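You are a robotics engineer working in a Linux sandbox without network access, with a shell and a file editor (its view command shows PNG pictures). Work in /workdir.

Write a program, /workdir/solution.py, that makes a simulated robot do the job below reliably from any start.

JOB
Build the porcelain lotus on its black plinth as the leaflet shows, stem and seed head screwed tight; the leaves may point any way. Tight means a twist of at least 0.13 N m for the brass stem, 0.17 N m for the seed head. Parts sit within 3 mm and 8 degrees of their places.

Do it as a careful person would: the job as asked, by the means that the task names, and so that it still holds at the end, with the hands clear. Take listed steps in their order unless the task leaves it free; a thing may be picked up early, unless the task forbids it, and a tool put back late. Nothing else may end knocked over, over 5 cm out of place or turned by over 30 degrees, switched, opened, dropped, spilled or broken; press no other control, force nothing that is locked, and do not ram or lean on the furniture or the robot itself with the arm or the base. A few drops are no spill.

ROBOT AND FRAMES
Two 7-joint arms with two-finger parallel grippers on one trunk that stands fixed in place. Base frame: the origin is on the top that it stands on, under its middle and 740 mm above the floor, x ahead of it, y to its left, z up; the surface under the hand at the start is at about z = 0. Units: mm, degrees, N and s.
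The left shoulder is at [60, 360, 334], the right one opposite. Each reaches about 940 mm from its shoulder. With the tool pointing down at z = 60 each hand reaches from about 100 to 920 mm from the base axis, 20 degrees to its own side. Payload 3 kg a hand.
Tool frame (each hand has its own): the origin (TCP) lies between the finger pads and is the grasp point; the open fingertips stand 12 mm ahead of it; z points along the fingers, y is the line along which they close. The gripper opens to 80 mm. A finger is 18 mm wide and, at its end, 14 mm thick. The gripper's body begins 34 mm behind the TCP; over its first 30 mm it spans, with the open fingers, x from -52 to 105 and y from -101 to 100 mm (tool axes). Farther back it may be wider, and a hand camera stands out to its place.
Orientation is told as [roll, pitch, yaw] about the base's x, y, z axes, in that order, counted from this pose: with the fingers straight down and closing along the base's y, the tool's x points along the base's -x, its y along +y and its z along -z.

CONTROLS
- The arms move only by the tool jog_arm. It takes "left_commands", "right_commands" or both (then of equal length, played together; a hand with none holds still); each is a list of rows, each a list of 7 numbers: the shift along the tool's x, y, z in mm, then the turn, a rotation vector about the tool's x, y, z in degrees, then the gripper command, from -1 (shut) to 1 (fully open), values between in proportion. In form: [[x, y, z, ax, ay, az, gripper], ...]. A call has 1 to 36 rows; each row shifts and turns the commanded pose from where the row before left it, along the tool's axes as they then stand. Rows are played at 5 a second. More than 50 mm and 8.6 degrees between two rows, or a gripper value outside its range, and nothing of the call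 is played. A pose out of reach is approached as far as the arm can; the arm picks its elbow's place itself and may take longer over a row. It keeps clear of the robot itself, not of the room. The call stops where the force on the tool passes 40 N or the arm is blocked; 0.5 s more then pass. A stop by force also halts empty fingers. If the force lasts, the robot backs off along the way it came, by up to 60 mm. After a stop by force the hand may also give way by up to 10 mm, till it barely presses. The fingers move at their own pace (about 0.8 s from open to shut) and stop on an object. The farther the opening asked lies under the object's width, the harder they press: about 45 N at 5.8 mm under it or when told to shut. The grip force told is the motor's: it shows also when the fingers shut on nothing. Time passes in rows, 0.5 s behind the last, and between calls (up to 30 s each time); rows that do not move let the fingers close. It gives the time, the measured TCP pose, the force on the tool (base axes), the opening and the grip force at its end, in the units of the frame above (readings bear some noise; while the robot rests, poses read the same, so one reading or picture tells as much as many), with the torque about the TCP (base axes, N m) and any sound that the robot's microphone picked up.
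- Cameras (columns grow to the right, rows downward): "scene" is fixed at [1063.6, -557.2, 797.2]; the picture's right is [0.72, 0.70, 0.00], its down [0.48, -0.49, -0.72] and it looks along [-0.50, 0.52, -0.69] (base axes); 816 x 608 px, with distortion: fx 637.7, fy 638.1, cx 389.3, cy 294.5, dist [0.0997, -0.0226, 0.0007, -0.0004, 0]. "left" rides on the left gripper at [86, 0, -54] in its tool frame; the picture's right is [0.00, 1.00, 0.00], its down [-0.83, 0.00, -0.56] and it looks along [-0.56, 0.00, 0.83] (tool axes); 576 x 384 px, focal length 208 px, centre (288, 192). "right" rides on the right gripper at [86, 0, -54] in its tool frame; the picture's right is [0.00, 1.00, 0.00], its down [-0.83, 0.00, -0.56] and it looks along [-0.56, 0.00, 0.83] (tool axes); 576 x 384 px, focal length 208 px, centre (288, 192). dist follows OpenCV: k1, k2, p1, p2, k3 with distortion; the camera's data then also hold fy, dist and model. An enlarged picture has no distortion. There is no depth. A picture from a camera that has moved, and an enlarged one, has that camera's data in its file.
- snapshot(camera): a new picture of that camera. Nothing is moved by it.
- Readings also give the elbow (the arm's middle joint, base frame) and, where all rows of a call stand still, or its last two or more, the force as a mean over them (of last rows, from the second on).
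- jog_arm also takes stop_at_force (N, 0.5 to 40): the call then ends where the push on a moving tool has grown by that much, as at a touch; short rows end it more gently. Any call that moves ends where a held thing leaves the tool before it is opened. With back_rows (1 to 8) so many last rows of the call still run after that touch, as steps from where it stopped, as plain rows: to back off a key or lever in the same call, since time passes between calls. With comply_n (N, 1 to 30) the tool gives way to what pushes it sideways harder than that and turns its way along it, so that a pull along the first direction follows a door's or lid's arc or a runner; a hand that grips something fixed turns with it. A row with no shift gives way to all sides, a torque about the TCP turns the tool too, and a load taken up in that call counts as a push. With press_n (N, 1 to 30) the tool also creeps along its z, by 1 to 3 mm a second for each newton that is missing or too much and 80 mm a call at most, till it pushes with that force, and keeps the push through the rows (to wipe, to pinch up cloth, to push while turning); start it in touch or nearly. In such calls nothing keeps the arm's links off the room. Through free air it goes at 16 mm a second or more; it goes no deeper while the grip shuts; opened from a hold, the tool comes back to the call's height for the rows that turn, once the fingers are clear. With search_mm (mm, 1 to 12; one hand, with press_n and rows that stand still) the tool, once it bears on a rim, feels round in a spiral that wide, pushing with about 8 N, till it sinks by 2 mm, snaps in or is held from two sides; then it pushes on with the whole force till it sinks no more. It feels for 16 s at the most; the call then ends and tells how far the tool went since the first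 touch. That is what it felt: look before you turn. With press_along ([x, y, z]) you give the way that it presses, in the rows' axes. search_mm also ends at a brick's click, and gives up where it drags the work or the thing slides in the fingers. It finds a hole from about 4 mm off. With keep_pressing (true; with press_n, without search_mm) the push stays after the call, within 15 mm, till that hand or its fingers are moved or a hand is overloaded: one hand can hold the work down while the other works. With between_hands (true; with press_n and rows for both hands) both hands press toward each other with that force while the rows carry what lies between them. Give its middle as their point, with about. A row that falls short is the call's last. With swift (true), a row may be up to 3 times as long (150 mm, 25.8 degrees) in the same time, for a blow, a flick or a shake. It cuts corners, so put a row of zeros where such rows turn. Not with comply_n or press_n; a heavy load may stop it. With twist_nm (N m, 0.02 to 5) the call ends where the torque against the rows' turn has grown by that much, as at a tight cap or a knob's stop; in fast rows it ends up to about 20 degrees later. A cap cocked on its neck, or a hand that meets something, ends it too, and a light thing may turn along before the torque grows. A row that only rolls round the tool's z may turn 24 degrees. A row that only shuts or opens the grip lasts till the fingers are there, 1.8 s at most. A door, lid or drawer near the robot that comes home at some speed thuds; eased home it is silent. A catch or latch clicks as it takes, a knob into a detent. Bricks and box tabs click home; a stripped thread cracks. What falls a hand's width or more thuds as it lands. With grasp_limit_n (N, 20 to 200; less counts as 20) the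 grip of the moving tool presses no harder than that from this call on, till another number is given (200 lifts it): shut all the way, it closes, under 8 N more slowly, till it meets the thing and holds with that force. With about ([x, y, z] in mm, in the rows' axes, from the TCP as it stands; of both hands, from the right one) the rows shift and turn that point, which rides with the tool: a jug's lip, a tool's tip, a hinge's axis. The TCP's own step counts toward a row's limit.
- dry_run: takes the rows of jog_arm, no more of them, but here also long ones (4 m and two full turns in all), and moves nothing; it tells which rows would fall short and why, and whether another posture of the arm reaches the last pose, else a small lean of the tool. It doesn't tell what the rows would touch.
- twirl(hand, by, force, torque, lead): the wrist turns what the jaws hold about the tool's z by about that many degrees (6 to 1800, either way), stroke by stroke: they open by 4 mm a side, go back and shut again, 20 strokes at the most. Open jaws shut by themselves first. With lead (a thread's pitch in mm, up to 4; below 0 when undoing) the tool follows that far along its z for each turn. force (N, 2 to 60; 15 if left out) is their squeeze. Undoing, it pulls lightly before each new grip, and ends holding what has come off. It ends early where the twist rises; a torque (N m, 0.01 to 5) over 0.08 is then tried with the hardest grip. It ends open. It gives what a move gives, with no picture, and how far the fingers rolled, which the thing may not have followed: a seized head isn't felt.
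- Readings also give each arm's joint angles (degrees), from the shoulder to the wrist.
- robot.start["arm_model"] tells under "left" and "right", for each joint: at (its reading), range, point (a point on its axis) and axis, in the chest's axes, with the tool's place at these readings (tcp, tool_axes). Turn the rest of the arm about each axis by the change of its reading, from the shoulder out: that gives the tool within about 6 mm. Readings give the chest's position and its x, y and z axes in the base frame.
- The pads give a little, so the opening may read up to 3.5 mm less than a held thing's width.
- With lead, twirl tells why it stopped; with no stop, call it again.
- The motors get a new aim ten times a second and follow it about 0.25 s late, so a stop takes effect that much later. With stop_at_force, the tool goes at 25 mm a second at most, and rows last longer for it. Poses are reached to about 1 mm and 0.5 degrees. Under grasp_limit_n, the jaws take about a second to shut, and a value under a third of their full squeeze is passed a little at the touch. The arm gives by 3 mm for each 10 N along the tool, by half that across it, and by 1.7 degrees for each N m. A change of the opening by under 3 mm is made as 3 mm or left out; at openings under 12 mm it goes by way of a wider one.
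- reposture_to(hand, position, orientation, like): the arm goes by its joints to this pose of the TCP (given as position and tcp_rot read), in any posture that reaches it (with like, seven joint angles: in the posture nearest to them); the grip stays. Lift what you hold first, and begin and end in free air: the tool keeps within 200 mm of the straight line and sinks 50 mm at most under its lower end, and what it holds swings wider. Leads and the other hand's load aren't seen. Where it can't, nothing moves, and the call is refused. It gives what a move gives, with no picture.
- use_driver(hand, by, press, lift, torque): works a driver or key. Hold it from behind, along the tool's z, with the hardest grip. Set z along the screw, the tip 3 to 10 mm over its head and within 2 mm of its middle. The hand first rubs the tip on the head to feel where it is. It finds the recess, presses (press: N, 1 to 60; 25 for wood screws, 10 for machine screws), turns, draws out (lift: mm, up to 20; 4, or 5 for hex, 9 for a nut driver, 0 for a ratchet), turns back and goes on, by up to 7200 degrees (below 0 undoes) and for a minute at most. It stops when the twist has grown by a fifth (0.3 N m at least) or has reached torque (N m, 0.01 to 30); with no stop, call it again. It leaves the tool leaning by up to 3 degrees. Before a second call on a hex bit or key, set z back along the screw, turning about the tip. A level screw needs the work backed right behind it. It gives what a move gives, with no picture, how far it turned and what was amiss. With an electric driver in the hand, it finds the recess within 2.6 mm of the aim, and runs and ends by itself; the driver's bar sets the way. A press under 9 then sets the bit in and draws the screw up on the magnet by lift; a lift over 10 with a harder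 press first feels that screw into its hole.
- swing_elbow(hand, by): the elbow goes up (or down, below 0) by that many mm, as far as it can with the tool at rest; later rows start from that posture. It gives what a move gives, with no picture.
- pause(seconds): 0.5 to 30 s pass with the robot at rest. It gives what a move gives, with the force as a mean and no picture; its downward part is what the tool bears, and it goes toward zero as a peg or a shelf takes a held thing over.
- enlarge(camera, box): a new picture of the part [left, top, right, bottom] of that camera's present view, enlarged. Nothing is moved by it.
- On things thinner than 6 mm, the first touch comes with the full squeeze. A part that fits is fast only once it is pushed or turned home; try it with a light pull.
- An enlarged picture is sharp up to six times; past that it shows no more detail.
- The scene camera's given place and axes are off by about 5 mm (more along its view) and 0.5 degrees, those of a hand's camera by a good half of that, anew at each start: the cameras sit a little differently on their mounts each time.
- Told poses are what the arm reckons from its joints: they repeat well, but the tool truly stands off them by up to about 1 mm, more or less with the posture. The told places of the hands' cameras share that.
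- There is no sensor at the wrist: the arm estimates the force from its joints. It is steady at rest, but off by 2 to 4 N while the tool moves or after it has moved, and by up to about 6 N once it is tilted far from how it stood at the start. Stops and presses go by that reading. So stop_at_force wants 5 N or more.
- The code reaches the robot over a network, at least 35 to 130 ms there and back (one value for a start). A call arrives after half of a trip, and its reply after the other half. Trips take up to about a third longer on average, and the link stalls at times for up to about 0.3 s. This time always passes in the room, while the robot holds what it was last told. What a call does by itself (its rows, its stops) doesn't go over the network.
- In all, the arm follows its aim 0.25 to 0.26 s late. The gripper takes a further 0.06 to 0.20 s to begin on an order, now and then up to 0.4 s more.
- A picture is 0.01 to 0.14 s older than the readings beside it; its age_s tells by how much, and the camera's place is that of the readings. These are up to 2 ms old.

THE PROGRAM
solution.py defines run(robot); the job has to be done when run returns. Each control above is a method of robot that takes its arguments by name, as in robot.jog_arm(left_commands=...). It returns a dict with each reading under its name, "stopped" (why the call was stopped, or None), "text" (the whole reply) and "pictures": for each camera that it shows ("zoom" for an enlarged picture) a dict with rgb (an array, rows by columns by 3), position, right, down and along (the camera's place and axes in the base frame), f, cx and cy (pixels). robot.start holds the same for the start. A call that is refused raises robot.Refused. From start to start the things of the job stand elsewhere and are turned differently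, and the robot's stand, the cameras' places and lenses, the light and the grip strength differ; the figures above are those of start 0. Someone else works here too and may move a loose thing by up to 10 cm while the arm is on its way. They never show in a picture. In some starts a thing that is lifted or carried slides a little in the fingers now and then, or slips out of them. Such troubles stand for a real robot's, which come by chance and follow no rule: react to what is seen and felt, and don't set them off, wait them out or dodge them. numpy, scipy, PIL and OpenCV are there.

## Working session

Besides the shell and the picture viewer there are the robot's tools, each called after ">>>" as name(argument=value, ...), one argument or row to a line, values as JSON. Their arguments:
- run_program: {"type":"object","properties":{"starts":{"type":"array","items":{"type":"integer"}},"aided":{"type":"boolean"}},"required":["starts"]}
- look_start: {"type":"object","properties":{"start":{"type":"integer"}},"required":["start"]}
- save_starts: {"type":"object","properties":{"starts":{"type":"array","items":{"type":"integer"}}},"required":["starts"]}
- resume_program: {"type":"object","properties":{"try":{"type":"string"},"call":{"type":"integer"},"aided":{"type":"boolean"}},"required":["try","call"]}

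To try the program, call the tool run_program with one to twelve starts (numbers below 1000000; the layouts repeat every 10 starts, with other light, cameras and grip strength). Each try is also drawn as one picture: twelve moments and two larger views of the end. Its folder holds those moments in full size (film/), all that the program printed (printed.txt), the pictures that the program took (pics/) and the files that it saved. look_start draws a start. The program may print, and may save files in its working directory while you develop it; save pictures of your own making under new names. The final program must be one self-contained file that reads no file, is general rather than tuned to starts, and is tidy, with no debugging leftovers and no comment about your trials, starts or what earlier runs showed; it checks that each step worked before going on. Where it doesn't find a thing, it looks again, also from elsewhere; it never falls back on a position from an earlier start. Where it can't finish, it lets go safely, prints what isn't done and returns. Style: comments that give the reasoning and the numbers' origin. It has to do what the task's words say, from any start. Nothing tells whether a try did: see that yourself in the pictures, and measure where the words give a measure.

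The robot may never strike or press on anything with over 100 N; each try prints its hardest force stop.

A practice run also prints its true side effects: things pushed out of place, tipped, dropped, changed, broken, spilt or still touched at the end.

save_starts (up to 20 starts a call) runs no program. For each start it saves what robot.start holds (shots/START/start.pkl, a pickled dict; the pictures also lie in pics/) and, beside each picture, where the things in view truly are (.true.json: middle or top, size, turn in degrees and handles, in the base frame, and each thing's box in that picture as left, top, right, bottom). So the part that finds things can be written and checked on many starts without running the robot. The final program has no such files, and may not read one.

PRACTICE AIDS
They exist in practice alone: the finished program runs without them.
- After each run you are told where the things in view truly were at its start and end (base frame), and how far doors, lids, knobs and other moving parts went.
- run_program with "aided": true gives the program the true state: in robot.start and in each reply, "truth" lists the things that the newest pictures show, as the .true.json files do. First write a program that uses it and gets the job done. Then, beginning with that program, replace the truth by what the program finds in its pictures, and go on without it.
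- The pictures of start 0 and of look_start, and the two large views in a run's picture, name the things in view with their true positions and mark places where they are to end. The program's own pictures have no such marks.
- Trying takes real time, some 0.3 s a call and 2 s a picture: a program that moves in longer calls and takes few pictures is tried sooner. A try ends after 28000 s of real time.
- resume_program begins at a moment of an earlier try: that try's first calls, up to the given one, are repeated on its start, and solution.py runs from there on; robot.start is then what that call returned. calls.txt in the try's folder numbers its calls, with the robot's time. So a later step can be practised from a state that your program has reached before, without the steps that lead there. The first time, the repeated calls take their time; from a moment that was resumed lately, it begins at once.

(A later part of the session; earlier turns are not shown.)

```bash
cd /workdir/work; cat src/parts.py
```

```text
# ---------------------------------------------------------------- the parts
# Sizes are in mm, measured on the parts. A part's origin is the middle of its underside, z runs
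# along its bore, and x points to a petal's tip or to the leaf's blade.

def hub(height):
    """An 18 mm hub with a 9 mm bore; both edges lie 1 mm down, under their chamfers."""
    return np.vstack([circle(4.5, height - 1), circle(9.15, height - 1, side=1)])


def barrel(height):
    """A hub that stands free, so that its whole outside shows."""
    underside = [circle(9.15, 1, cap=-1, side=1), circle(4.5, 1, cap=-1)]
    return np.vstack([hub(height), *underside, flanks(9.15, 1, height - 1, 6)])


def petals(count, radius, height, inward, downward, breadth=1.0):
    """The rim from each tip toward the next notch; it falls inward and downward as a parabola."""
    s = np.linspace(0, 1, 9)
    r, z = radius - inward[0] * s - inward[1] * s ** 2, height - downward[0] * s - downward[1] * s ** 2
    angles = [(k + way * breadth * s / 2) * 2 * np.pi / count for k in range(count) for way in (1, -1)]
    return np.vstack([curve(np.column_stack([r * np.cos(a), r * np.sin(a), z]))[1:-1] for a in angles])


def blade(middle, radius):
    stalk = [line([10, y, 7], [middle - radius, y, 7], 5) for y in (-2.5, 2.5)]
    return np.vstack([circle(radius, 11.3, count=40, x=middle), *stalk])


def block(half, height):
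    """Top edges (1 mm down, as they are rounded) and foot edges of a square block."""
    return np.vstack([line(half * (heading(a) - heading(a + 90)) + z * UP,
                           half * (heading(a) + heading(a + 90)) + z * UP, 14, cap * UP, heading(a))
                      for a in (0, 90, 180, 270) for z, cap in ((height - 1, 1), (0.5, -1))])


def threaded_end(top, length):
    """An M8 end: its flat, the taper under it, and the thread down to where it stops."""
    return np.vstack([circle(3.3, top, count=16), circle(4.0, top - 2.5, count=16),
                      flanks(4.15, top - length + 2, top - 3, 4), circle(4.2, top - length, cap=-1, side=1, count=16)])


@dataclass(eq=False)
class Kind:
    name: str
    colour: tuple       # log(red / green), log(blue / green), log(green), less those of the table
    size: float         # radius of its patch of colour, seen from above
    reach: float        # how far it extends from its axis
    top: float          # its height
    shape: np.ndarray
    height: float = 0   # what it adds to the stack
    period: float = 0   # the turn that repeats its outline; 0 if it is round


STEM_LENGTH, PLINTH_TOP, STUD_TOP = 181.0, 30.0, 41.0
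FOOT = np.vstack([circle(12, 16, side=1), circle(11.7, 0.5, cap=-1, side=1), flanks(12, 0, 16, 3)])
TIP = np.vstack([threaded_end(STEM_LENGTH, 13.5), flanks(4.1, 135, STEM_LENGTH - 13, 8)])
STUD = threaded_end(STUD_TOP, STUD_TOP - PLINTH_TOP)
POD = np.vstack([circle(13.4, 26, side=1, count=32), circle(13.2, 13, cap=-1, side=1), flanks(13.2, 13, 25, 4),
                 circle(7.6, 0, cap=-1, side=1, count=16), circle(4.2, 0, cap=-1, count=12)])
HUB_TOP = np.vstack([hub(1.3), circle(5.8, 1.3), circle(8, 1.3)])      # in the hand it shows 1.3 mm too high
SEEDS = np.vstack([circle(2.1, 26.9, count=8, x=x, y=y)
                   for x, y, _ in [0 * UP] + [7.85 * heading(k * 360 / 7) for k in range(7)]])

PLINTH = Kind('plinth', (-0.16, 0.25, -0.73), 55, 78, STUD_TOP, block(55, PLINTH_TOP), period=90)
STEM = Kind('stem', (0.2, -0.45, -0.7), 12, 12, STEM_LENGTH, np.vstack([FOOT, flanks(4.1, 20, 135, 16), TIP]), 16)
ROD = Kind('stem', STEM.colour, 12, 12, STEM_LENGTH, np.vstack([FOOT, flanks(4.1, 20, 165, 16)]), 16)
BEAD = Kind('bead', (-0.40, -0.15, -0.40), 9, 9, 18, barrel(18), 18)
LARGE_LEAF = Kind('large leaf', (-0.67, -0.04, -0.40), 38, 102, 14, np.vstack([hub(14), blade(64.3, 38.1)]), 14, 360)
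SMALL_LEAF = Kind('small leaf', (-0.67, -0.04, -0.40), 27, 80, 14, np.vstack([hub(14), blade(53.2, 27.1)]), 14, 360)
LEAF_HUB = Kind("leaf's hub", LARGE_LEAF.colour, 9, 9, 14, barrel(14), 14)
SEPALS = Kind('sepal ring', (-0.32, -0.32, -0.16), 32, 36, 12,
              np.vstack([hub(12), petals(5, 35.7, 9.5, (2.6, 2.3), (0.4, 2.3), 0.62)]), 12, 72)
WIDEST = Kind('widest ring', (-0.09, 0.20, 0.06), 56, 62, 43,
              np.vstack([hub(15), petals(8, 61.7, 42.8, (5.5, 4.1), (12.8, 9.6))]), 15, 45)
WIDE = Kind('wide ring', (0.06, 0.24, -0.12), 47, 52, 39,
            np.vstack([hub(15), petals(8, 51.9, 38.6, (4.6, 3.2), (12.2, 8.7))]), 15, 45)
NARROW = Kind('narrow ring', (0.30, 0.35, -0.56), 38, 41, 32,
              np.vstack([hub(15), petals(7, 40.8, 31.6, (3.6, 1.8), (9.3, 7.4))]), 15, 360 / 7)
SMALLEST = Kind('smallest ring', (0.62, 0.52, -1.17), 27, 29, 24,
                np.vstack([hub(15), petals(6, 28.9, 23.8, (2.5, 0.4), (6.3, 5.4))]), 15, 60)
SEED_HEAD = Kind('seed head', (-0.02, -0.66, 0.03), 13, 14, 26, np.vstack([POD, SEEDS]), 26, 360 / 7)
LEAVES, RINGS = (LARGE_LEAF, SMALL_LEAF), (WIDEST, WIDE, NARROW, SMALLEST)
BOWLS = RINGS[:3]       # wide enough for the fingers to reach the hub
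KINDS = (PLINTH, STEM, BEAD, *LEAVES, SEPALS, *RINGS, SEED_HEAD)
# The ways a part can rest: its tilt, and the height of its origin over what it rests on.
RESTS = {kind: [(0, 0)] for kind in KINDS} | {STEM: [(0, 0), (92.6, 12)], BEAD: [(0, 0), (90, 9)],
                                              SEED_HEAD: [(0, 0), (71, 7.2), (90, 13.4), (180, 27)]}

WOODS = [(0, 0, 0), (0.06, 0.04, -0.5), (0.08, 0.0, -1.1), (0.22, -0.14, -0.35)]    # table, board, shade, floor
PALETTE = WOODS + sorted({kind.colour for kind in KINDS})
BOARD = 10.0                                                                         # the boards' thickness
# How high a thing of each colour may stand; the thin stem is left out.
TOPS = np.float32([0, BOARD, 0, 0] + [BOARD + max(k.top * (k is not STEM) for k in KINDS if k.colour == colour)
                                      for colour in PALETTE[len(WOODS):]])
GREENS = [PALETTE.index(kind.colour) for kind in (BEAD, LARGE_LEAF, SEPALS)]


@dataclass
class Part:
    kind: Kind
    place: np.ndarray
    axes: np.ndarray

    @property
    def tilt(self):
        return np.degrees(np.arccos(np.clip(self.axes[2, 2], -1, 1)))

    @property
    def yaw(self):
        a = self.axes
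        return np.degrees(np.arctan2(a[1, 0] - a[0, 1], a[0, 0] + a[1, 1]))

    @property
    def points(self):
        return self.place + self.kind.shape[:, :3] @ self.axes.T

    def at(self, z):
        return self.place + z * self.axes[:, 2]

    def reversed(self):
        """End for end, which to a bead is all the same."""
        return Part(self.kind, self.at(self.kind.top), self.axes @ turn([1, 0, 0], 180))

    def moved(self, p, R):
        return Part(self.kind, p + R @ self.place, R @ self.axes)

    def seen_from(self, p, R):
        return self.moved(-R.T @ p, R.T)

    def score(self, views):
        return scores(self.kind.shape, views, self.place[None], self.axes[None], 0.3)[0]


# ---------------------------------------------------------------- finding them

LEVEL, FLAT = np.eye(3)[None], np.eye(3)[:2]      # the one upright pose; the two level directions


def grid(*axes):
    return np.stack(np.meshgrid(*axes, indexing='ij'), -1).reshape(-1, len(axes)).astype(float)


def steps(limit, step):
    return np.arange(-limit, limit + step / 2, step)


def log_colour(rgb):
    red, green, blue = np.moveaxis(np.log(rgb + 4), -1, 0)
    return np.stack([red - green, blue - green, green], -1)


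def table_colour(view):
    """The bare table is the brighter half of what lies in front of the robot. Colours are told
    against it, which takes out the light's strength and the camera's cast."""
    pixels = view.project(grid(np.arange(330, 690, 8), steps(550, 8), [0]))
    colours = log_colour(view.sample(view.rgb, pixels[view.inside(pixels) & (pixels[:, 1] < FINGER_ROW)]))
    return np.median(colours[colours[:, 2] > np.percentile(colours[:, 2], 55)], axis=0)


def classify(colours):
    """Index of the nearest colour of the palette; brightness counts little, as shade changes it."""
    weights = np.float32([1, 1, 0.25])
    palette = np.float32(PALETTE) * weights
    return ((palette ** 2).sum(1) - 2 * (colours * weights) @ palette.T).argmin(-1)


def share(mask, inner, outer):
    """How much of the ring between these radii (mm) is filled, on a map of 2 mm cells."""
    r = np.hypot(*np.meshgrid(*[steps(2 * int(outer / 2), 2)] * 2))
    kernel = np.float32((r >= inner) & (r <= outer))
    return cv2.filter2D(np.float32(mask), -1, kernel / kernel.sum())


FINGER_ROW = 244        # the open fingers begin below this row of a hand camera's whole picture


class Survey:
    """A whole picture, sorted by colour: where parts may lie, and what is in a hand's way."""

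    def __init__(self, view):
        self.view, self.table = view, table_colour(view)
        self.labels = np.uint8(classify(log_colour(view.rgb) - self.table))
        self.labels[FINGER_ROW:] = 0
        self.leaflet, self.edges = self.blank_leaflet(), []
        xs, ys = np.arange(120, 720, 2), view.eye[1] + steps(420, 2)
        ys = ys[abs(ys) < 585]      # the table ends at about x = 712 and y = 600
        self.cells = grid(xs, ys, [20]).reshape(len(xs), len(ys), 3)        # at a part's mid height

    def blank_leaflet(self):
        """The leaflet is the long white patch that runs out of the picture's top. Its drawings
        would pass for parts, so it is blanked. Gives points of its foot."""
        white = cv2.morphologyEx(np.uint8(self.labels == PALETTE.index(WIDEST.colour)), cv2.MORPH_CLOSE, np.ones((3, 3)))
        for outline in cv2.findContours(white, cv2.RETR_EXTERNAL, cv2.CHAIN_APPROX_SIMPLE)[0]:
            rim = self.view.onto(outline[:, 0], 0)
            if outline[:, 0, 1].min() == 0 and np.ptp(rim[:, 1]) > 190:
                cv2.fillConvexPoly(self.labels, cv2.convexHull(outline), 0)
                return rim[rim[:, 0] > rim[:, 0].max() - 40]

    def look_up(self, image, points):
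        return cv2.remap(image, np.float32(self.view.project(points)), None, cv2.INTER_NEAREST)

    def spots(self, kind):
        """Merit and place of where such a part may be: a disc of its size full of its colour,
        with little of that colour around it."""
        if kind is STEM:
            return self.rods()
        own = np.float32(self.labels == PALETTE.index(kind.colour))
        like = np.float32(np.isin(self.labels, GREENS)) if kind is BEAD else own
        merit = (share(self.look_up((own + like) / 2, self.cells), 0, kind.size)
                 - share(self.look_up(like, self.cells), kind.size + 4, 1.2 * kind.size + 8))
        return [(merit[at], self.cells[at][None]) for at in self.peaks(merit, max(kind.size, 16))]

    def rods(self):
        """Merit and ends of thin brass lines as long as the stem, upright or lying."""
        own = np.float32(self.labels == PALETTE.index(STEM.colour))
        lines = [(70 * UP, UP)] + [(-8 * UP, heading(a)) for a in range(0, 180, 6)]        # middle, direction
        filled = [np.mean([self.look_up(own, self.cells + middle + t * way) for t in steps(84, 21)], axis=0)
                  for middle, way in lines]
        merits = np.array([share(line, 0, 2) - share(line, 12, 16) for line in filled])
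        merits[0] *= 1.3        # seen from aside, an upright line also passes for a lying one
        found = []
        for at in self.peaks(merits.max(0), 60):
            middle, way = lines[merits[:, at[0], at[1]].argmax()]
            found.append((merits.max(0)[at], self.cells[at] + middle + np.outer([-90, 90], way)))
        return found

    def peaks(self, merit, apart):
        merit, found = merit.copy(), []
        while merit.max() > 0.25 and len(found) < 5:
            found.append(np.unravel_index(merit.argmax(), merit.shape))
            merit[np.linalg.norm(self.cells - self.cells[found[-1]], axis=-1) < apart] = 0
        return found

    def note_edges(self, views, part):
        """A board may have the table's colour, but enlarged views show its straight edges."""
        middle, turns = part.at(part.kind.height / 2) * [1, 1, 0], spins(360, 3)
        places = (middle + np.arange(11, 33.0)[:, None, None] * turns[:, :, 0]).reshape(-1, 3)
        turns = np.tile(turns, (22, 1, 1))
        merits = scores(line([0, -30, BOARD], [0, 30, BOARD], 24), views, places, turns, 1)
        self.edges = [(places[i], turns[i, :, 0]) for i in np.argsort(-merits)[:6] if merits[i] > 0.45]      # grain: 0.4

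    def from_leaflet(self, points):
        """How far these points are from the leaflet, which leans back at 55 degrees."""
        if self.leaflet is None:
            return np.full(points.shape[:-1], np.inf)
        before = (points - self.leaflet[:, 0].max() * np.eye(3)[0]) @ turn([0, 1, 0], 55) @ UP
        beside = np.maximum(self.leaflet[:, 1].min() - points[..., 1], points[..., 1] - self.leaflet[:, 1].max())
        return np.where(np.minimum(before, beside) > 0, np.hypot(before, beside), np.maximum(before, beside))

    def crowding(self, points, target):
        """For each row of points, how deep they reach into things other than the target. A point
        can be inside a thing only if it shows on its patch of colour and lies under its top."""
        tops = cv2.medianBlur(TOPS[self.labels], 3)
        outline = self.view.project(np.vstack([target.points, target.points * [1, 1, 0] + BOARD * UP]))
        own = cv2.fillConvexPoly(np.zeros_like(self.labels), cv2.convexHull(np.int32(outline)), 1)
        tops[cv2.dilate(own, np.ones((5, 5))) > 0] = 0
        depth = sum(weight * np.maximum(self.look_up(cv2.dilate(tops, np.ones((size, size))), points) - points[..., 2], 0)
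                    for size, weight in ((3, 1.0), (11, 0.1)))      # touching counts more than coming close
        depth += np.maximum(14 - self.from_leaflet(points), 0)
        for place, outward in self.edges:
            depth += ((points - place) @ outward > -2) * np.maximum(BOARD + 3 - points[..., 2], 0)
        return depth.sum(-1)


def best_pose(shape, views, places, turns, slack):
    """The best of these poses; places and turns are paired as numpy broadcasts them."""
    places, turns = np.broadcast_arrays(np.asarray(places)[..., None], turns)
    places, turns = places[..., 0].reshape(-1, 3), turns.reshape(-1, 3, 3)
    best = np.concatenate([scores(shape, views, places[i:i + 2000], turns[i:i + 2000], slack)
                           for i in range(0, len(places), 2000)]).argmax()
    return places[best], turns[best]


def leanings(limit, step):
    """Rotations that lean the z axis every way, by up to `limit` degrees."""
    leans = grid(steps(limit, step), steps(limit, step), [0])
    return turn(leans[np.linalg.norm(leans, axis=1) <= limit + 1], 1)


def spins(period, step):
    return turn(grid([0], [0], np.arange(0, max(period, 1), step)), 1)


def dark_spots(view, near, within):
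    """Pixels that may be a hub's bore: much darker than the ring around them."""
    scale, grey = view.pixels_per_mm(near), view.even.sum(2)
    depth = cv2.GaussianBlur(grey, (0, 0), 6 * scale) / (cv2.GaussianBlur(grey, (0, 0), 2 * scale) + 0.15)
    rows, columns = np.nonzero((depth == cv2.dilate(depth, np.ones((15, 15)))) & (depth > 1.15))
    spots = np.column_stack([columns, rows])[np.argsort(-depth[rows, columns])]
    return spots[np.linalg.norm(spots - view.project(near), axis=1) < within * scale][:4]


def patches(mask, view, near, size):
    """The middles of the patches of about this size and place; larger ones have run together with others."""
    outlines = cv2.findContours(cv2.medianBlur(np.uint8(mask), 7), cv2.RETR_EXTERNAL, cv2.CHAIN_APPROX_SIMPLE)[0]
    radius = size * view.pixels_per_mm(near)
    moments = [cv2.moments(cv2.convexHull(outline)) for outline in outlines]
    middles = [np.array([m['m10'], m['m01']]) / m['m00'] for m in moments if 0.5 < m['m00'] / radius ** 2 < 10]
    return [middle for middle in middles if np.linalg.norm(middle - view.project(near)) < 3.5 * radius]


def patch_middle(kind, views, near, table):
    """The middle of a small part, from its patch of colour in two views. Their told places
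    disagree by a millimetre or two, too much for so small a thing, so they are moved to agree."""
    rays = {}
    for view in views:
        labels = classify(log_colour(cv2.blur(view.rgb, (5, 5))) - table)
        middles = (patches(np.isin(labels, GREENS) & (kind is BEAD), view, near, kind.size)
                   or patches(labels == PALETTE.index(kind.colour), view, near, kind.size))
        if middles:
            ray = view.onto(min(middles, key=lambda m: np.linalg.norm(m - view.project(near))), 0) - view.eye
            rays[view] = np.eye(3) - np.outer(ray, ray) / (ray @ ray)       # takes out what runs along the ray
    middle = np.linalg.solve(sum(rays.values(), 1e-3 * np.eye(3)),
                             sum((across @ view.eye for view, across in rays.items()), 1e-3 * near))
    for view, across in rays.items():
        view.eye[0] += np.clip(across @ (middle - view.eye), -1.5, 1.5)[0] * (kind is BEAD)
    return middle


def first_guesses(kind, views, spot, table):
    """Rough poses of a loose part near this spot."""
    near = spot.mean(0)
    if kind is STEM and np.ptp(spot[:, 2]) > 0:     # upright; the survey tells its distance only to 40 mm
        places = near * [1, 1, 0] + grid(steps(42, 1.5), steps(42, 1.5), [0, BOARD, PLINTH_TOP])
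        yield best_pose(kind.shape, views, places, LEVEL, 1)
    elif kind is STEM:
        for foot, tip in (spot, spot[::-1]):
            axes, turns = righting(UP, tip - foot), righting(UP, tip - foot) @ leanings(12, 3)
            middles = near + grid(steps(6, 3), steps(6, 3), steps(24, 4)) @ axes.T
            yield best_pose(kind.shape[::2], views, middles[:, None] - 90 * turns[:, :, 2], turns, 2)
    elif kind in (BEAD, SEED_HEAD):
        middle = patch_middle(kind, views, near, table) * [1, 1, 0]
        for tilt, lift in RESTS[kind]:
            turns = spins(360 * (tilt % 180 > 0), 7.5) @ turn([0, 1, 0], tilt)
            places = middle + grid(steps(3, 1), steps(3, 1), [lift, BOARD + lift])[:, None]
            place, axes = best_pose(POD if kind is SEED_HEAD else kind.shape, views,
                                    places - 0.55 * kind.top * turns[:, :, 2] * [1, 1, 0], turns, 1)
            yield best_pose(kind.shape, views, place, axes @ spins(kind.period, 5), 1)
    else:
        for pixel in dark_spots(views[0], near, kind.reach - kind.size + 25 + np.ptp(spot[:, 1]) / 2):
            tops = views[0].onto(pixel, near[2] + np.arange(-12.0, 50.0, 2.0))
            top, axes = best_pose(hub(0), views, tops[:, None], leanings(45, 15), 1.5)
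            top, axes = refine(hub(0), views, top, axes, np.eye(3), axes.T[:2], (2, 1.5, 1))
            if scores(hub(0), views, top[None], axes[None], 0.5)[0] > 0.3:
                leans = leanings(27, 9 if kind in LEAVES else 4.5) @ axes
                turns = (leans[:, None] @ spins(kind.period, 3)).reshape(-1, 3, 3)
                yield best_pose(kind.shape[::2], views, top - kind.height * turns[:, :, 2], turns, 2)


def colour_fits(part, view, table):
    """Whether the part has its kind's colour. The hubs of the leaves and of the sepal ring look
    much like beads, so a bead must also stand clear of other green."""
    kind = part.kind
    if kind is STEM:
        rod = view.sample(view.rgb, view.project(np.linspace(part.at(20), part.at(170))))
        return np.mean(classify(log_colour(rod) - table) == PALETTE.index(kind.colour)) > 0.25     # the rest may gleam
    pixels = trace(kind.shape, view, part.place[None], part.axes[None])[0][0]
    middle = view.project(part.at(9)) if kind is BEAD else pixels.mean(0)
    colours = log_colour(view.sample(view.rgb, middle + 0.85 * (pixels - middle))) - table
    seen = PALETTE[classify(np.median(colours, axis=0))]
    if kind is not BEAD:
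        return seen == kind.colour
    around = part.at(9) + 20 * np.array([heading(a) for a in range(0, 360, 10)])
    green = np.isin(classify(log_colour(view.sample(view.rgb, view.project(around))) - table), GREENS)
    return seen in (BEAD.colour, SEPALS.colour) and green.mean() < 0.4


def fitted(kind, views, place, axes):
    """The part, fitted freely from this rough pose."""
    return Part(kind, *refine(kind.shape, views, place, axes, np.eye(3), axes.T[:3 if kind.period else 2]))


def rested(part, views):
    """The free fit scatters by 3 mm in height and some degrees in tilt. So the part is taken to
    stand or lie flat on the table or on a board, unless that fits clearly worse."""
    kind, axis = part.kind, part.axes[:, 2]
    tilt, lift = min(RESTS[kind], key=lambda rest: abs(rest[0] - part.tilt))
    axes = righting(axis, turn(heading(np.degrees(np.arctan2(axis[1], axis[0])) + 90), tilt) @ UP) @ part.axes
    place = part.at(kind.height) - kind.height * axes[:, 2]
    for z in np.array([0, BOARD, PLINTH_TOP]) + lift:
        if abs(place[2] - z) < 4.5:
            place[2] = z
    flat = Part(kind, *refine(kind.shape, views, place, axes, FLAT, UP if kind.period or tilt else ()))
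    slight = np.linalg.norm(axes[:, 2] - part.axes[:, 2]) * max(kind.reach, kind.top) < 3.5
    return flat if slight or flat.score(views) > part.score(views) - 0.05 else part


def recognise(kind, views, spot, table):
    """Score and pose of such a part near this spot, from two enlarged views."""
    parts = [rested(fitted(kind, views, *guess), views) for guess in first_guesses(kind, views, spot, table)]
    found = [(part.score(views), part) for part in parts if colour_fits(part, views[0], table)]
    return max(found, key=lambda pair: pair[0], default=(0, None))


def from_near_by(view, part):
    """The part in a close, slanting view. Only this tells for sure which way a bead lies."""
    kind, lying = part.kind, part.tilt > 60
    open_to_doubt = lying and kind is BEAD
    turns = spins(360 * open_to_doubt, 7.5) @ part.axes @ spins(kind.period * lying, 4)
    middles = part.at(kind.top / 2) + grid(steps(4, 1), steps(4, 1), steps(BOARD * open_to_doubt, BOARD))
    guess = best_pose(kind.shape, [view], middles[:, None] - kind.top / 2 * turns[:, :, 2], turns, 1)
    return Part(kind, *refine(kind.shape, [view], *guess, FLAT, UP if kind.period or lying else ()))


def part_in_hand(view, was, R):
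    """Score and pose of a held part, which may have slid along the pads, swung about the line
    between them, or turned. A ring's petals are modelled only to 2 mm, so they tell just its turn.
    Its hub alone gives no distance, but it lies in the pads' groove and can only slide down."""
    kind, up = was.kind, was.axes[:, 2]
    core = HUB_TOP if kind in (SEPALS, *RINGS) else kind.shape - kind.height * np.eye(13)[2]      # origin at the top
    ways = np.array([up] if kind in (SEPALS, *BOWLS) else [up, np.cross(R[:, 1], up)])
    tops = was.at(kind.height) + grid(np.arange(-9, 3.5, 0.75), steps(4.5, 0.75))[:, :len(ways)] @ ways
    fits = []
    for swings, doubt in ((steps(0, 1), 0), (steps(20, 5), 0.08)):       # swung far, a round top looks the same again
        turns = turn(np.outer(swings, R[:, 1]), 1) @ was.axes
        top, axes = best_pose(core, [view], np.unique(tops, axis=0)[:, None], turns, 0.7)
        top, axes = refine(core, [view], top, axes, ways, R[:, 1], (1, 1, 0.6, 0.6, 0.4))
        fits.append((scores(core, [view], top[None], axes[None], 0.3)[0] - doubt, top - kind.height * axes[:, 2], axes))
    score, place, axes = max(fits, key=lambda fit: fit[0])
    if kind.period:
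        place, axes = best_pose(kind.shape, [view], place, axes @ spins(kind.period, 2), 1.5)
        place, axes = refine(kind.shape, [view], place, axes, (), axes[:, 2])
    return score, Part(kind, place, axes)


def stem_in_hand(view, was, p, R):
    """The held stem. Along the fingers it lies in the pads' groove; across them it may lie anywhere.
    The camera tells its slide only to 3 mm, so a smaller change than twice that is not believed."""
    length, swings = (p - was.place) @ was.axes[:, 2], turn(np.outer(steps(8, 0.4), R[:, 1]), 1) @ was.axes
    across = abs(was.axes[:, 2] @ R[:, 2]) < 0.5
    pivot = was.at(length) if across else p
    places = pivot - (length + np.arange(-9, 33.0))[:, None, None] * swings[:, :, 2]
    slid = np.linalg.norm(best_pose(STEM.shape[::2], [view], places, swings, 1.2)[0] - pivot)
    length = slid if abs(slid - length) > 6 else length
    shape = STEM.shape - length * np.eye(13)[2]         # with its origin between the pads
    pivots = pivot + np.outer(steps(4 * across, 1), R[:, 2])[:, None]
    guess = best_pose(shape, [view], pivots, swings, 1)
    pivot, axes = refine(shape, [view], *guess, R[:, 2] if across else (), was.axes.T[:2])
    stem = Part(STEM, pivot - length * axes[:, 2], axes)
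    return stem.score([view]), stem
```

```bash
cd /workdir/work; cat src/dev.py src/x_lay.py; cat jl.py show.py chk.py; awk -F'[][]' '$2+0>470 && $2+0<700' ../runs/030_start4006/log.txt | cut -c1-220 | head -80
```

```text
# ---- development logging
import pickle, functools, traceback, time as _time
_LOG, _TXT, _CTX = [], open('log.txt', 'w'), ['']
np.set_printoptions(suppress=True, precision=2, linewidth=200)
_NAMES = {"leaf's hub": 'leaf', 'plinth': 'plinth', 'stem': 'brass', 'bead': 'bead', 'large leaf': 'large', 'small leaf': 'small lotus', 'sepal ring': 'sepal', 'widest ring': 'widest',
          'wide ring': 'wide p', 'narrow ring': 'narrow', 'smallest ring': 'smallest', 'seed head': 'seed'}
_ST = dict(clock=0, truth=None)
def note(*a):
    print(f"[{_ST['clock']:6.1f}]", *a, file=_TXT, flush=True)
def _ps(p): return f'{p.kind.name} {p.place} ax {np.degrees(p.axes[:, 2])} yaw {p.yaw:.1f}'
def _tr(kind, near):
    T = [t for t in _ST['truth'] or [] if _NAMES[kind.name] in t['name']]
    if not T: return ''
    t = min(T, key=lambda t: np.linalg.norm(np.array(t['centre']) - near)); return f"TRUE {t['centre']} yaw {t['yaw']} tilt {t['tilt']}"
class _Spy:
    def __init__(s, robot): s._r = robot
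    def __getattr__(s, n):
        f = getattr(s._r, n)
        if n in ('start', 'Refused'): return f
        def g(**k):
            r = f(**k)
            _ST['clock'] = r.get('clock', _ST['clock'])
            if _ST['clock'] > _ST.get('cap', 2000): raise RuntimeError('clock cap')
            if r.get('truth'): _ST['truth'] = r['truth']
            if n == 'jog_arm':
                h = 'left' if 'left_commands' in k else 'right'
                snd = [l for l in r['text'].split('\n') if 'sound' in l.lower()]
                _LOG.append(dict(tag='jog', ctx=_CTX[-1], hand=h, clock=r['clock'], rows=k[h + '_commands'], opts={a: b for a, b in k.items() if 'commands' not in a},
                                 r={a: b for a, b in r.items() if a not in ('pictures', 'truth')}))
                if r['stopped'] or snd or 'short' in r['text']: note('   jog', _CTX[-1], h, (r['stopped'] or '')[:60], snd, [l[:90] for l in r['text'].split('\n') if 'short' in l], r[h + '_position'], r[h + '_force'], r[h + '_width'])
            return r
        return g
def _wrap(owner, name, after=None):
    f = owner[name] if isinstance(owner, dict) else getattr(owner, name)
    @functools.wraps(f)
    def g(*a, **k):
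        _CTX.append(name)
        try:
            r = f(*a, **k)
        except Setback as e:
            if not hasattr(e, 'told'): e.told = note('SETBACK in', name, e)
            raise
        finally:
            _CTX.pop()
        if after: after(r, *a, **k)
        return r
    owner.__setitem__(name, g) if isinstance(owner, dict) else setattr(owner, name, g)
def _pic(pic, hand, box=None):
    d = {k: v for k, v in pic.items() if k != 'rgb'}; d['png'] = cv2.imencode('.jpg', pic['rgb'], [1, 96, cv2.IMWRITE_JPEG_SAMPLING_FACTOR, cv2.IMWRITE_JPEG_SAMPLING_FACTOR_444])[1]
    _ST['n'] = _ST.get('n', -1) + 1
    _LOG.append(dict(tag='pic', n=_ST['n'], ctx='/'.join(_CTX[1:]), hand=hand.name, p=hand.p.copy(), R=hand.R.copy(), width=hand.width, mount=hand.mount, pic=d, truth=_ST['truth'], clock=_ST['clock'],
                     held=hand.held and (hand.held.kind.name, hand.held.place.copy(), hand.held.axes.copy()), step=_ST.get('step')))
_wrap(Hand, 'picture', _pic)
_wrap(Hand, 'calibrate', lambda r, h: note('mount', h.name, h.mount))
_score = Part.score
def _sc(p, views):
    s = _score(p, views); _ST['score'] = s
    if _CTX[-1] not in ('recognise', 'part_in_hand'): note(f"  #{_ST['n']} {_CTX[-1]} {s:.2f}", _ps(p), _tr(p.kind, p.place))
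    return s
Part.score = _sc
_wrap(globals(), 'recognise', lambda r, kind, views, near, table: note(f"  #{_ST['n']} recognise {kind.name} at {near.mean(0)} {r[0]:.2f}", r[1] and _ps(r[1]), _tr(kind, near.mean(0))))
_wrap(globals(), 'part_in_hand', lambda r, *a: note(f"  #{_ST['n']} look_in_hand {r[0]:.2f}", _ps(r[1]), _tr(r[1].kind, r[1].place)))
_wrap(globals(), 'stem_in_hand')
_wrap(Hand, 'look_in_hand', lambda r, h: note('    held', _ps(h.held), 'w', h.width))
_wrap(Lotus, 'choose_grasp', lambda r, s, h, *a: note('  grasp', h.name, r[0], round(h.split(r[1])[0]), h.split(r[1])[1], 'out', r[2]))
_wrap(Lotus, 'pick_up', lambda r, s, h, *a: note('    picked', _ps(h.held), 'w', h.width, h.reply[h.name + '_grasp_force']))
_wrap(Lotus, 'sight_post', lambda r, s, h: note(f"  #{_ST['n']} post", r, 'plinth', s.plinth.place))
_wrap(Lotus, 'thread', lambda r, s, h: note('  threaded base', h.held.moved(h.p, h.R).place, 'lowest', round(s.lowest_base(h), 1), 'tcp', h.p, round(h.split(h.R)[0]), h.split(h.R)[1], h.reply[h.name + '_force']))
def _tq(r, h, *a):
    note('    turn', h.name, round(a[-2] if len(a) > 2 else a[-1] if np.ndim(a[0]) else a[0]), 'T', h.reply[h.name + '_ft_torque'], 'F', h.reply[h.name + '_force'], h.reply[h.name + '_grasp_force'], h.width, h.p)
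_wrap(Hand, 'swivel', _tq); _wrap(Arm, 'roll', lambda r, h, *a: a[0] > 0 and _tq(r, h, *a))
_wrap(Lotus, 'hold_plinth', lambda r, s, h: note('  hold', h.name, h.p, h.reply[h.name + '_force']))
_wrap(Lotus, 'feel_foot', lambda r, s, h: note('    felt', _ps(h.held)))
for _n in ('find', 'find_plinth', 'fit_plinth', 'inspect', 'screw', 'tighten_foot', 'tighten_head', 'put_back', 'set_aside', 'clear_hands', 'approach', 'line_up', 'true_up'): _wrap(Lotus, _n)
_wrap(Hand, 'unwind', lambda r, h: note('  UNWIND', h.name, h.p, np.round(h.joints), h.reply['stopped']))
for _n in ('survey', 'let_go', 'look_at'): _wrap(Hand, _n)
_add = Lotus.add
def _add2(s, kind, *a):
    pickle.dump(_LOG, open('log.pkl', 'wb'))
    _ST['step'] = (len(s.stack), kind.name); note('==', len(s.stack), kind.name, 'elbows', [h.reply[h.name + '_elbow'] for h in s.hands]); return _add(s, kind, *a)
Lotus.add = _add2
def _all(tag):
    note('ALL', tag, ' '.join(f"{t['name'][:10].replace(' ', '_')}:{t['centre'][2]:.0f}/{t['yaw']:.0f}/{t['tilt']}" for t in _ST['truth'] or [] if abs(t['centre'][1]) < 130 and 'leaflet' not in t['name']))
_wrap(Lotus, 'side_view', lambda r, s, h, k: _all('inspect'))
_wrap(Lotus, 'turn_ring', lambda r, s, h, ring, d: note('  TURN_RING', ring.kind.name, round(d, 1)))
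_wrap(Lotus, 'stroke', lambda r, s, *a: s.stack and _all('stroke'))
_run = run
def run(robot):
    try:
        _run(_Spy(robot))
        note('END')
    except Exception:
        note(traceback.format_exc()); print(traceback.format_exc()[-600:])
    finally:
        pickle.dump(_LOG, open('log.pkl', 'wb'))

# ---- the stem is let fall over and has to be picked up lying
if 3000 <= _START < 4000:
    _ST['cap'] = 900
    _rng = _random.Random(_START)
    def _build3(s):
        for hand in s.hands: hand.calibrate()
        _ST['step'] = (0, 'stem')
        for n in range(4):
            avoid, log = [], []
            for attempt in range(5):
                try:
                    hand, part, survey = s.find(STEM)
                    if not log: log.append(_tr(STEM, part.place) + f' est tilt {part.tilt:.0f}')
                    s.pick_up(hand, part, survey, avoid)
                    if n: s.thread(hand); log.append('threaded')
                    break
                except Setback as e:
                    log.append(str(e)[:40]); s.clear_hands()
                    if 'to be seen' in str(e): note('CYCLE stem FAILED', ' | '.join(log)); return
            else:
                note('CYCLE stem FAILED', ' | '.join(log)); return
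            note('CYCLE stem', attempt, ' | '.join(log))
            try:
                hand.move((hand.p + 25 * UP, hand.R)); hand.rise()
                foot = np.array([_rng.uniform(380, 470), s.plinth.place[1] + hand.side * _rng.uniform(110, 230), 14 + _rng.uniform(0, 25)])
                way = _rng.choice([_rng.uniform(-60, 100), _rng.uniform(60, 130)]) * hand.side
                R = turn(heading(way + 90), 22) @ hand.upright(0.8 * hand.pitch_needed * hand.side)
                p = foot - R @ hand.held.place
                hand.move((aloft(p), R), (p, R), step=30)
                hand.held = None; hand.grip(80); hand.let_go(); s.clear_hands()
            except Setback as e:
                note('  placing:', e); s.clear_hands()
        s.add(STEM)
    Lotus.build = _build3
import sys; from dat import *
np.set_printoptions(suppress=True, precision=1, linewidth=200)
run,s,t0,t1=int(sys.argv[1]),int(sys.argv[2]),float(sys.argv[3]),float(sys.argv[4])
for e in jogs(run,s):
    if t0<=e['clock']<=t1:
        h=e['hand'];r=e['r']; rows=np.array(e['rows'])
        print(f"{e['clock']:6.1f}",e['ctx'][:10],h[0],len(rows),rows[:,:6].sum(0),round((rows[-1,6]+1)*40,1),e['opts'] or '', '->',r[h+'_position'],r[h+'_tcp_rot'],'F',r[h+'_force'],r[h+'_width'],(r['stopped'] or '')[-30:])
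from lib import *
run,s=int(sys.argv[1]),int(sys.argv[2]); P=pics(run,s); ns=[int(a) for a in sys.argv[3:]]
mont([bgr(P[n],f"{n} {P[n]['ctx'].split('/')[-1]}") for n in ns],'a.png',min(len(ns),4) if len(ns)!=6 else 3,400 if len(ns)>6 else 480)
# start, plinth yaw, sepal, widest, wide, narrow, smallest, stem
import sys
def w(a,p): return (a+p/2)%p-p/2
def chk(rows):
    for s,P,*r in rows:
        d=P-90; out=[]
        for v,t,p in zip(r,(90,0,22.5,90,0),(72,45,45,360/7,60)):
            out.append('   ?' if v is None else f'{w(v-d-t,p):4.0f}')
        print(s,'plinth',d,'rings',*out,'stem',round(w(r[5]-P,360)))
if __name__=='__main__':
    chk([(110,75,143,-61,97,75,44,-174),(111,89,None,179,112,-168,60,-158),(112,87,-131,88,109,-170,56,-161),(113,90,-126,179,112,91,58,-158),
    (114,85,-60,-51,107,84,54,-162),(115,89,-56,-138,110,139,59,-159),(116,90,-59,-138,110,86,58,-157),(117,89,88,179,112,-115,59,-158),(118,90,88,90,113,-114,121,-157),(119,88,-56,179,112,90,59,-159)])
[ 475.1]   UNWIND left [558.9 330.1 386.9] [ -0.   4.   3. 103.   1.  95.   3.] None
[ 475.1]   #93 fit_plinth 0.64 plinth [470.29  41.59   0.  ] ax [ 0.   0.  57.3] yaw -0.2 TRUE [470.0, 40.0, 21.0] yaw 90.0 tilt 0
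[ 475.1]   #93 fit_plinth 0.42 plinth [470.28  38.55   0.  ] ax [ 0.   0.  57.3] yaw 89.7 TRUE [470.0, 40.0, 21.0] yaw 90.0 tilt 0
[ 475.1]   #93 fit_plinth 0.64 plinth [470.29  41.59   0.  ] ax [ 0.   0.  57.3] yaw -0.2 TRUE [470.0, 40.0, 21.0] yaw 90.0 tilt 0
[ 480.2]   #95 recognise wide ring at [636.   308.83  20.  ] 0.26 wide ring [614.57 310.01   1.23] ax [ 11.84 -16.84  53.47] yaw 12.9 TRUE [624.0, 299.0, 30.0] yaw 101.0 tilt 0
[ 487.4]   #97 recognise wide ring at [470.29  41.59 177.  ] 0.00 None TRUE [624.0, 299.0, 30.0] yaw 101.0 tilt 0
[ 501.2]   #101 recognise wide ring at [470.29  41.59 177.  ] 0.00 None TRUE [624.0, 299.0, 30.0] yaw 101.0 tilt 0
[ 514.5]   #105 recognise wide ring at [636.  309.9  20. ] 0.25 wide ring [613.4  308.93   1.44] ax [ 15.15 -13.05  53.7 ] yaw 15.7 TRUE [624.0, 299.0, 30.0] yaw 101.0 tilt 0
[ 521.6]   #107 recognise wide ring at [470.29  41.59 177.  ] 0.00 None TRUE [624.0, 299.0, 30.0] yaw 101.0 tilt 0
[ 537.7]   #111 recognise wide ring at [634.   308.02  20.  ] 0.14 wide ring [625.11 308.72   0.  ] ax [-0.   0.  57.3] yaw -2.0 TRUE [624.0, 299.0, 30.0] yaw 101.0 tilt 0
[ 542.2]   #113 recognise wide ring at [470.29  41.59 177.  ] 0.00 None TRUE [624.0, 299.0, 30.0] yaw 101.0 tilt 0
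[ 557.3]   #117 recognise wide ring at [628.   311.42  20.  ] 0.00 None TRUE [624.0, 299.0, 30.0] yaw 101.0 tilt 0
[ 564.2]   #119 recognise wide ring at [470.29  41.59 177.  ] 0.00 None TRUE [624.0, 299.0, 30.0] yaw 101.0 tilt 0
[ 564.2] SETBACK in find no wide ring is to be seen
[ 570.5] ALL inspect lotus_plin:21/90/0 stem_bead:88/85/4 large_lotu:68/-5/5 stem_bead:120/87/4 small_lotu:101/-1/4 stem_bead:55/88/0 sepal_ring:134/-54/4 widest_pet:162/-133/4 brass_stem:121/-158/0
[ 570.5]   #120 fit_plinth 0.64 plinth [469.43  40.22   0.  ] ax [ 0.   0.  57.3] yaw -0.1 TRUE [470.0, 40.0, 21.0] yaw 90.0 tilt 0
[ 570.5]   #120 fit_plinth 0.64 plinth [469.43  40.22   0.  ] ax [ 0.   0.  57.3] yaw -0.1 TRUE [470.0, 40.0, 21.0] yaw 90.0 tilt 0
[ 570.5]   #120 fit_plinth 0.64 plinth [469.43  40.22   0.  ] ax [ 0.   0.  57.3] yaw -0.1 TRUE [470.0, 40.0, 21.0] yaw 90.0 tilt 0
[ 570.5]   #120 inspect 0.23 wide ring [469.18  40.22 148.75] ax [ 1.51 -0.17 57.28] yaw 5.2 TRUE [624.0, 299.0, 30.0] yaw 101.0 tilt 0
[ 574.4] ALL inspect lotus_plin:21/90/0 stem_bead:88/85/4 large_lotu:68/-5/5 stem_bead:120/87/4 small_lotu:101/-1/4 stem_bead:55/88/0 sepal_ring:134/-54/4 widest_pet:162/-133/4 brass_stem:121/-158/0
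[ 574.4]   #121 fit_plinth 0.61 plinth [468.78  36.92   0.  ] ax [ 0.   0.  57.3] yaw 89.4 TRUE [470.0, 40.0, 21.0] yaw 90.0 tilt 0
[ 574.4]   #121 fit_plinth 0.63 plinth [468.78  37.69   0.  ] ax [ 0.   0.  57.3] yaw -0.5 TRUE [470.0, 40.0, 21.0] yaw 90.0 tilt 0
[ 574.4]   #121 fit_plinth 0.63 plinth [468.78  37.69   0.  ] ax [ 0.   0.  57.3] yaw -0.5 TRUE [470.0, 40.0, 21.0] yaw 90.0 tilt 0
[ 574.4]   #121 inspect 0.19 wide ring [468.09  37.69 147.99] ax [ 1.57 -0.51 57.27] yaw -0.8 TRUE [624.0, 299.0, 30.0] yaw 101.0 tilt 0
[ 576.8]   #124 fit_plinth 0.65 plinth [470.34  41.78   0.  ] ax [ 0.   0.  57.3] yaw -0.2 TRUE [470.0, 40.0, 21.0] yaw 90.0 tilt 0
[ 576.8]   #124 fit_plinth 0.65 plinth [470.33  41.77   0.  ] ax [ 0.   0.  57.3] yaw -0.2 TRUE [470.0, 40.0, 21.0] yaw 90.0 tilt 0
[ 576.8]   #124 fit_plinth 0.65 plinth [470.34  41.78   0.  ] ax [ 0.   0.  57.3] yaw -0.2 TRUE [470.0, 40.0, 21.0] yaw 90.0 tilt 0
[ 581.8]   #126 recognise wide ring at [632.   306.94  20.  ] 0.87 wide ring [623.27 297.89  10.  ] ax [-0.   0.  57.3] yaw 10.3 TRUE [624.0, 299.0, 30.0] yaw 101.0 tilt 0
[ 584.6]   #127 true_up 0.66 widest ring [469.95  39.26 140.  ] ax [ 0.   0.  57.3] yaw 1.9 TRUE [471.0, 40.0, 162.0] yaw -133.0 tilt 4
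[ 584.6]   grasp left [623.27 297.89  30.5 ] 0 [-0. -0.  0.] out [0. 0. 0.]
[ 590.9]   #128 line_up 0.76 wide ring [623.17 299.36  10.  ] ax [-0.   0.  57.3] yaw 10.6 TRUE [624.0, 299.0, 30.0] yaw 101.0 tilt 0
[ 599.9]    jog pick_up left stopped in row 1 (left hand): the force on the tool changed  [] [] [623.2, 300.1, 29.7] [0.6, -0.1, -0.6] 21.1
[ 603.6]     picked wide ring [-0.03  0.03 19.7 ] ax [ -0.1  -0.1 -57.3] yaw 100.6 w 17.0 31.9
[ 606.0]   #129 post [469.51  40.84   0.  ] plinth [470.34  41.78   0.  ]
[ 606.0]   #130 look_in_hand 0.52 wide ring [529.18  56.56 222.05] ax [ 1.32  0.32 57.28] yaw 24.6 TRUE [530.0, 57.0, 242.0] yaw 115.0 tilt 0
[ 606.0]     held wide ring [ 0.3   0.03 19.66] ax [ -1.36  -0.1  -57.28] yaw 60.4 w 17.0
[ 608.0]   #131 look_in_hand 0.52 wide ring [469.61  41.13 223.02] ax [ 0.17 -0.16 57.29] yaw 25.3 TRUE [470.0, 41.0, 242.0] yaw 115.0 tilt 1
[ 608.0]     held wide ring [ 0.33  0.03 19.65] ax [ -1.49  -0.1  -57.27] yaw 31.3 w 17.0
[ 613.6]   threaded base [469.63  40.89 160.45] lowest 160.4 tcp [469.4  40.9 180.1] 16 [-0.3 -1.6 -0. ] [-0.9, -1.7, 0.1]
[ 618.6] ALL inspect lotus_plin:21/90/0 stem_bead:88/85/4 large_lotu:68/-5/4 stem_bead:119/87/4 small_lotu:101/-1/4 stem_bead:55/88/0 sepal_ring:134/-54/4 widest_pet:162/-133/4 wide_petal:175/115/4 brass_stem:121/-158/0
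[ 618.6]   #132 fit_plinth 0.62 plinth [468.73  37.57   0.  ] ax [ 0.   0.  57.3] yaw 89.5 TRUE [470.0, 40.0, 21.0] yaw 90.0 tilt 0
[ 618.6]   #132 fit_plinth 0.63 plinth [468.73  37.6    0.  ] ax [ 0.   0.  57.3] yaw -0.5 TRUE [470.0, 40.0, 21.0] yaw 90.0 tilt 0
[ 618.6]   #132 fit_plinth 0.63 plinth [468.73  37.6    0.  ] ax [ 0.   0.  57.3] yaw -0.5 TRUE [470.0, 40.0, 21.0] yaw 90.0 tilt 0
[ 618.6]   #132 inspect 0.59 wide ring [468.94  37.6  155.08] ax [ 1.29  0.03 57.28] yaw 25.1 TRUE [471.0, 40.0, 175.0] yaw 115.0 tilt 4
[ 618.6] == 9 narrow ring elbows [[165.9, -361.2, 642.9], [138.9, 354.1, 651.0]]
[ 620.9]   #135 fit_plinth 0.66 plinth [470.38  41.74   0.  ] ax [ 0.   0.  57.3] yaw -0.2 TRUE [470.0, 40.0, 21.0] yaw 90.0 tilt 0
[ 620.9]   #135 fit_plinth 0.65 plinth [470.38  41.73   0.  ] ax [ 0.   0.  57.3] yaw -0.2 TRUE [470.0, 40.0, 21.0] yaw 90.0 tilt 0
[ 620.9]   #135 fit_plinth 0.66 plinth [470.38  41.74   0.  ] ax [ 0.   0.  57.3] yaw -0.2 TRUE [470.0, 40.0, 21.0] yaw 90.0 tilt 0
[ 626.7]   #137 recognise narrow ring at [622.   429.03  20.  ] 0.79 narrow ring [615.99 426.71  10.  ] ax [-0.   0.  57.3] yaw 26.9 TRUE [617.0, 430.0, 26.0] yaw 79.0 tilt 0
[ 631.2]   #138 true_up 0.73 wide ring [470.62  39.67 155.  ] ax [ 0.   0.  57.3] yaw 25.3 TRUE [471.0, 40.0, 175.0] yaw 115.0 tilt 4
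[ 631.2]   grasp left [615.99 426.71  32.5 ] 0 [-0. -0.  0.] out [0. 0. 0.]
[ 639.2]   #139 line_up 0.08 narrow ring [613.67 431.39  10.  ] ax [-0.   0.  57.3] yaw 26.0 TRUE [589.0, 337.0, 26.0] yaw 81.0 tilt 0
[ 639.2] SETBACK in line_up the narrow ring is no longer where it was
[ 646.2] ALL inspect lotus_plin:21/90/0 stem_bead:88/85/4 large_lotu:68/-5/4 stem_bead:119/87/4 small_lotu:101/-1/4 stem_bead:55/88/0 sepal_ring:134/-54/4 widest_pet:162/-133/4 wide_petal:175/115/4 brass_stem:121/-158/0
[ 646.2]   #140 fit_plinth 0.63 plinth [469.02  36.74   0.  ] ax [ 0.   0.  57.3] yaw 89.4 TRUE [470.0, 40.0, 21.0] yaw 90.0 tilt 0
[ 646.2]   #140 fit_plinth 0.65 plinth [469.05  37.93   0.  ] ax [ 0.   0.  57.3] yaw -0.6 TRUE [470.0, 40.0, 21.0] yaw 90.0 tilt 0
[ 646.2]   #140 fit_plinth 0.65 plinth [469.05  37.93   0.  ] ax [ 0.   0.  57.3] yaw -0.6 TRUE [470.0, 40.0, 21.0] yaw 90.0 tilt 0
[ 646.2]   #140 inspect 0.20 narrow ring [469.15  37.93 167.92] ax [ 0.81  0.01 57.29] yaw 44.9 TRUE [589.0, 337.0, 26.0] yaw 81.0 tilt 0
[ 650.9] ALL inspect lotus_plin:21/90/0 stem_bead:88/85/4 large_lotu:68/-5/4 stem_bead:119/87/4 small_lotu:101/-1/4 stem_bead:55/88/0 sepal_ring:134/-54/4 widest_pet:162/-133/4 wide_petal:175/115/4 brass_stem:121/-158/0
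[ 650.9]   #141 fit_plinth 0.63 plinth [469.62  40.04   0.  ] ax [ 0.   0.  57.3] yaw 89.9 TRUE [470.0, 40.0, 21.0] yaw 90.0 tilt 0
[ 650.9]   #141 fit_plinth 0.63 plinth [469.62  40.04   0.  ] ax [ 0.   0.  57.3] yaw -0.1 TRUE [470.0, 40.0, 21.0] yaw 90.0 tilt 0
[ 650.9]   #141 fit_plinth 0.63 plinth [469.62  40.04   0.  ] ax [ 0.   0.  57.3] yaw 89.9 TRUE [470.0, 40.0, 21.0] yaw 90.0 tilt 0
[ 650.9]   #141 inspect 0.18 narrow ring [469.71  40.04 198.94] ax [ 0.61  0.41 57.29] yaw 33.3 TRUE [589.0, 337.0, 26.0] yaw 81.0 tilt 0
[ 653.4]   #144 fit_plinth 0.64 plinth [470.27  41.76   0.  ] ax [ 0.   0.  57.3] yaw -0.1 TRUE [470.0, 40.0, 21.0] yaw 90.0 tilt 0
[ 653.4]   #144 fit_plinth 0.64 plinth [470.26  41.76   0.  ] ax [ 0.   0.  57.3] yaw 89.8 TRUE [470.0, 40.0, 21.0] yaw 90.0 tilt 0
[ 653.4]   #144 fit_plinth 0.64 plinth [470.27  41.76   0.  ] ax [ 0.   0.  57.3] yaw -0.1 TRUE [470.0, 40.0, 21.0] yaw 90.0 tilt 0
[ 658.4]   #146 recognise narrow ring at [592.   334.81  20.  ] 0.84 narrow ring [588.74 333.1   10.  ] ax [-0.   0.  57.3] yaw 28.5 TRUE [589.0, 337.0, 26.0] yaw 81.0 tilt 0
[ 662.5]   #147 true_up 0.74 wide ring [470.67  39.78 155.  ] ax [ 0.   0.  57.3] yaw 25.3 TRUE [471.0, 40.0, 175.0] yaw 115.0 tilt 4
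[ 662.5]   grasp left [588.74 333.1   32.5 ] 0 [-0. -0.  0.] out [0. 0. 0.]
[ 670.2]   #148 line_up 0.68 narrow ring [588.74 334.75  10.  ] ax [-0.   0.  57.3] yaw 28.4 TRUE [589.0, 337.0, 26.0] yaw 81.0 tilt 0
[ 679.0]    jog pick_up left stopped in row 1 (left hand): the force on the tool changed  [] [] [588.9, 334.4, 29.9] [-1.2, 0.2, 0.6] 19.8
[ 682.7]     picked narrow ring [ 0.23 -0.03 20.  ] ax [ -0.2   0.1 -57.3] yaw -24.8 w 17.0 32.1
[ 685.3]   #149 post [469.43  40.75   0.  ] plinth [470.27  41.76   0.  ]
[ 685.3]   #150 look_in_hand 0.61 narrow ring [529.07  55.83 222.58] ax [ 0.47  0.4  57.29] yaw 43.5 TRUE [529.0, 58.0, 239.0] yaw 94.0 tilt 0
[ 685.3]     held narrow ring [ 0.3  -0.04 20.2 ] ax [ -0.47   0.11 -57.29] yaw 77.1 w 17.0
[ 687.4]   #151 look_in_hand 0.60 narrow ring [469.66  41.29 222.79] ax [ 0.3   0.01 57.29] yaw 41.6 TRUE [470.0, 43.0, 239.0] yaw 93.0 tilt 1
[ 687.4]     held narrow ring [ 0.23 -0.04 20.19] ax [ -0.21   0.11 -57.28] yaw 45.0 w 17.0
[ 691.9]   threaded base [469.38  40.42 170.61] lowest 170.0 tcp [469.5  40.6 190.8] 14 [-0.3 -0.2 -0. ] [0.2, -0.5, 2.5]
[ 697.2] ALL inspect lotus_plin:21/90/0 stem_bead:87/85/4 large_lotu:68/-5/4 stem_bead:119/87/4 small_lotu:101/-1/4 stem_bead:55/88/0 sepal_ring:134/-54/4 widest_pet:162/-133/4 wide_petal:175/115/4 narrow_pet:186/94/4 br
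[ 697.2]   #152 fit_plinth 0.64 plinth [468.91  37.58   0.  ] ax [ 0.   0.  57.3] yaw -0.4 TRUE [470.0, 40.0, 21.0] yaw 90.0 tilt 0
```

```bash
cd /workdir/work; cat lib.py dat.py; python show.py 30 4006 92 94 95 104 105 110 125 126
```

```text
import sys,os; sys.path.insert(0,'/workdir/work')
from dat import *; from mont import mont
def use(*names,g=None):
    g=g if g is not None else sys._getframe(1).f_globals
    for n in names: exec(compile(open(f'/workdir/work/src/{n}.py').read(),n,'exec'),g)
def draw(g,view,shape,p,R,crop=None,im=None,col=(0,255,0)):
    im=np.ascontiguousarray(np.uint8(view.rgb)[...,::-1]) if im is None else im
    px,n,f=g['trace'](shape,view,p[None],R[None])
    for u,ok in zip(px[0],f[0]):
        if ok and abs(u).max()<3000: cv2.circle(im,tuple(np.int32(u*16)),16,col,-1,cv2.LINE_AA,4)
    if crop:
        c=px[0].mean(0); h=int(max(np.ptp(px[0],axis=0).max()*.5*crop,20)); im=cv2.getRectSubPix(im,(2*h,2*h),(float(c[0]),float(c[1])))
    return im
import pickle,cv2,numpy as np,glob
def load(run,s):
    L=pickle.load(open(f'/workdir/runs/{run:03d}_start{s}/log.pkl','rb'))
    for e in L:
        if 'pic' in e: e['pic']['rgb']=cv2.imdecode(e['pic']['png'],1)
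    return L
def bgr(e,txt=None):
    im=np.ascontiguousarray(e['pic']['rgb'][...,::-1])
    if txt is not None: cv2.putText(im,txt,(4,18),0,.6,(0,255,255),1)
    return im
def pics(run,s):
    P=[e for e in pickle.load(open(f'/workdir/runs/{run:03d}_start{s}/log.pkl','rb')) if e['tag']=='pic']
    for e in P: e['pic']['rgb']=cv2.imdecode(e['pic']['png'],1)
    return P
def jogs(run,s): return [e for e in pickle.load(open(f'/workdir/runs/{run:03d}_start{s}/log.pkl','rb')) if e['tag']=='jog']
```

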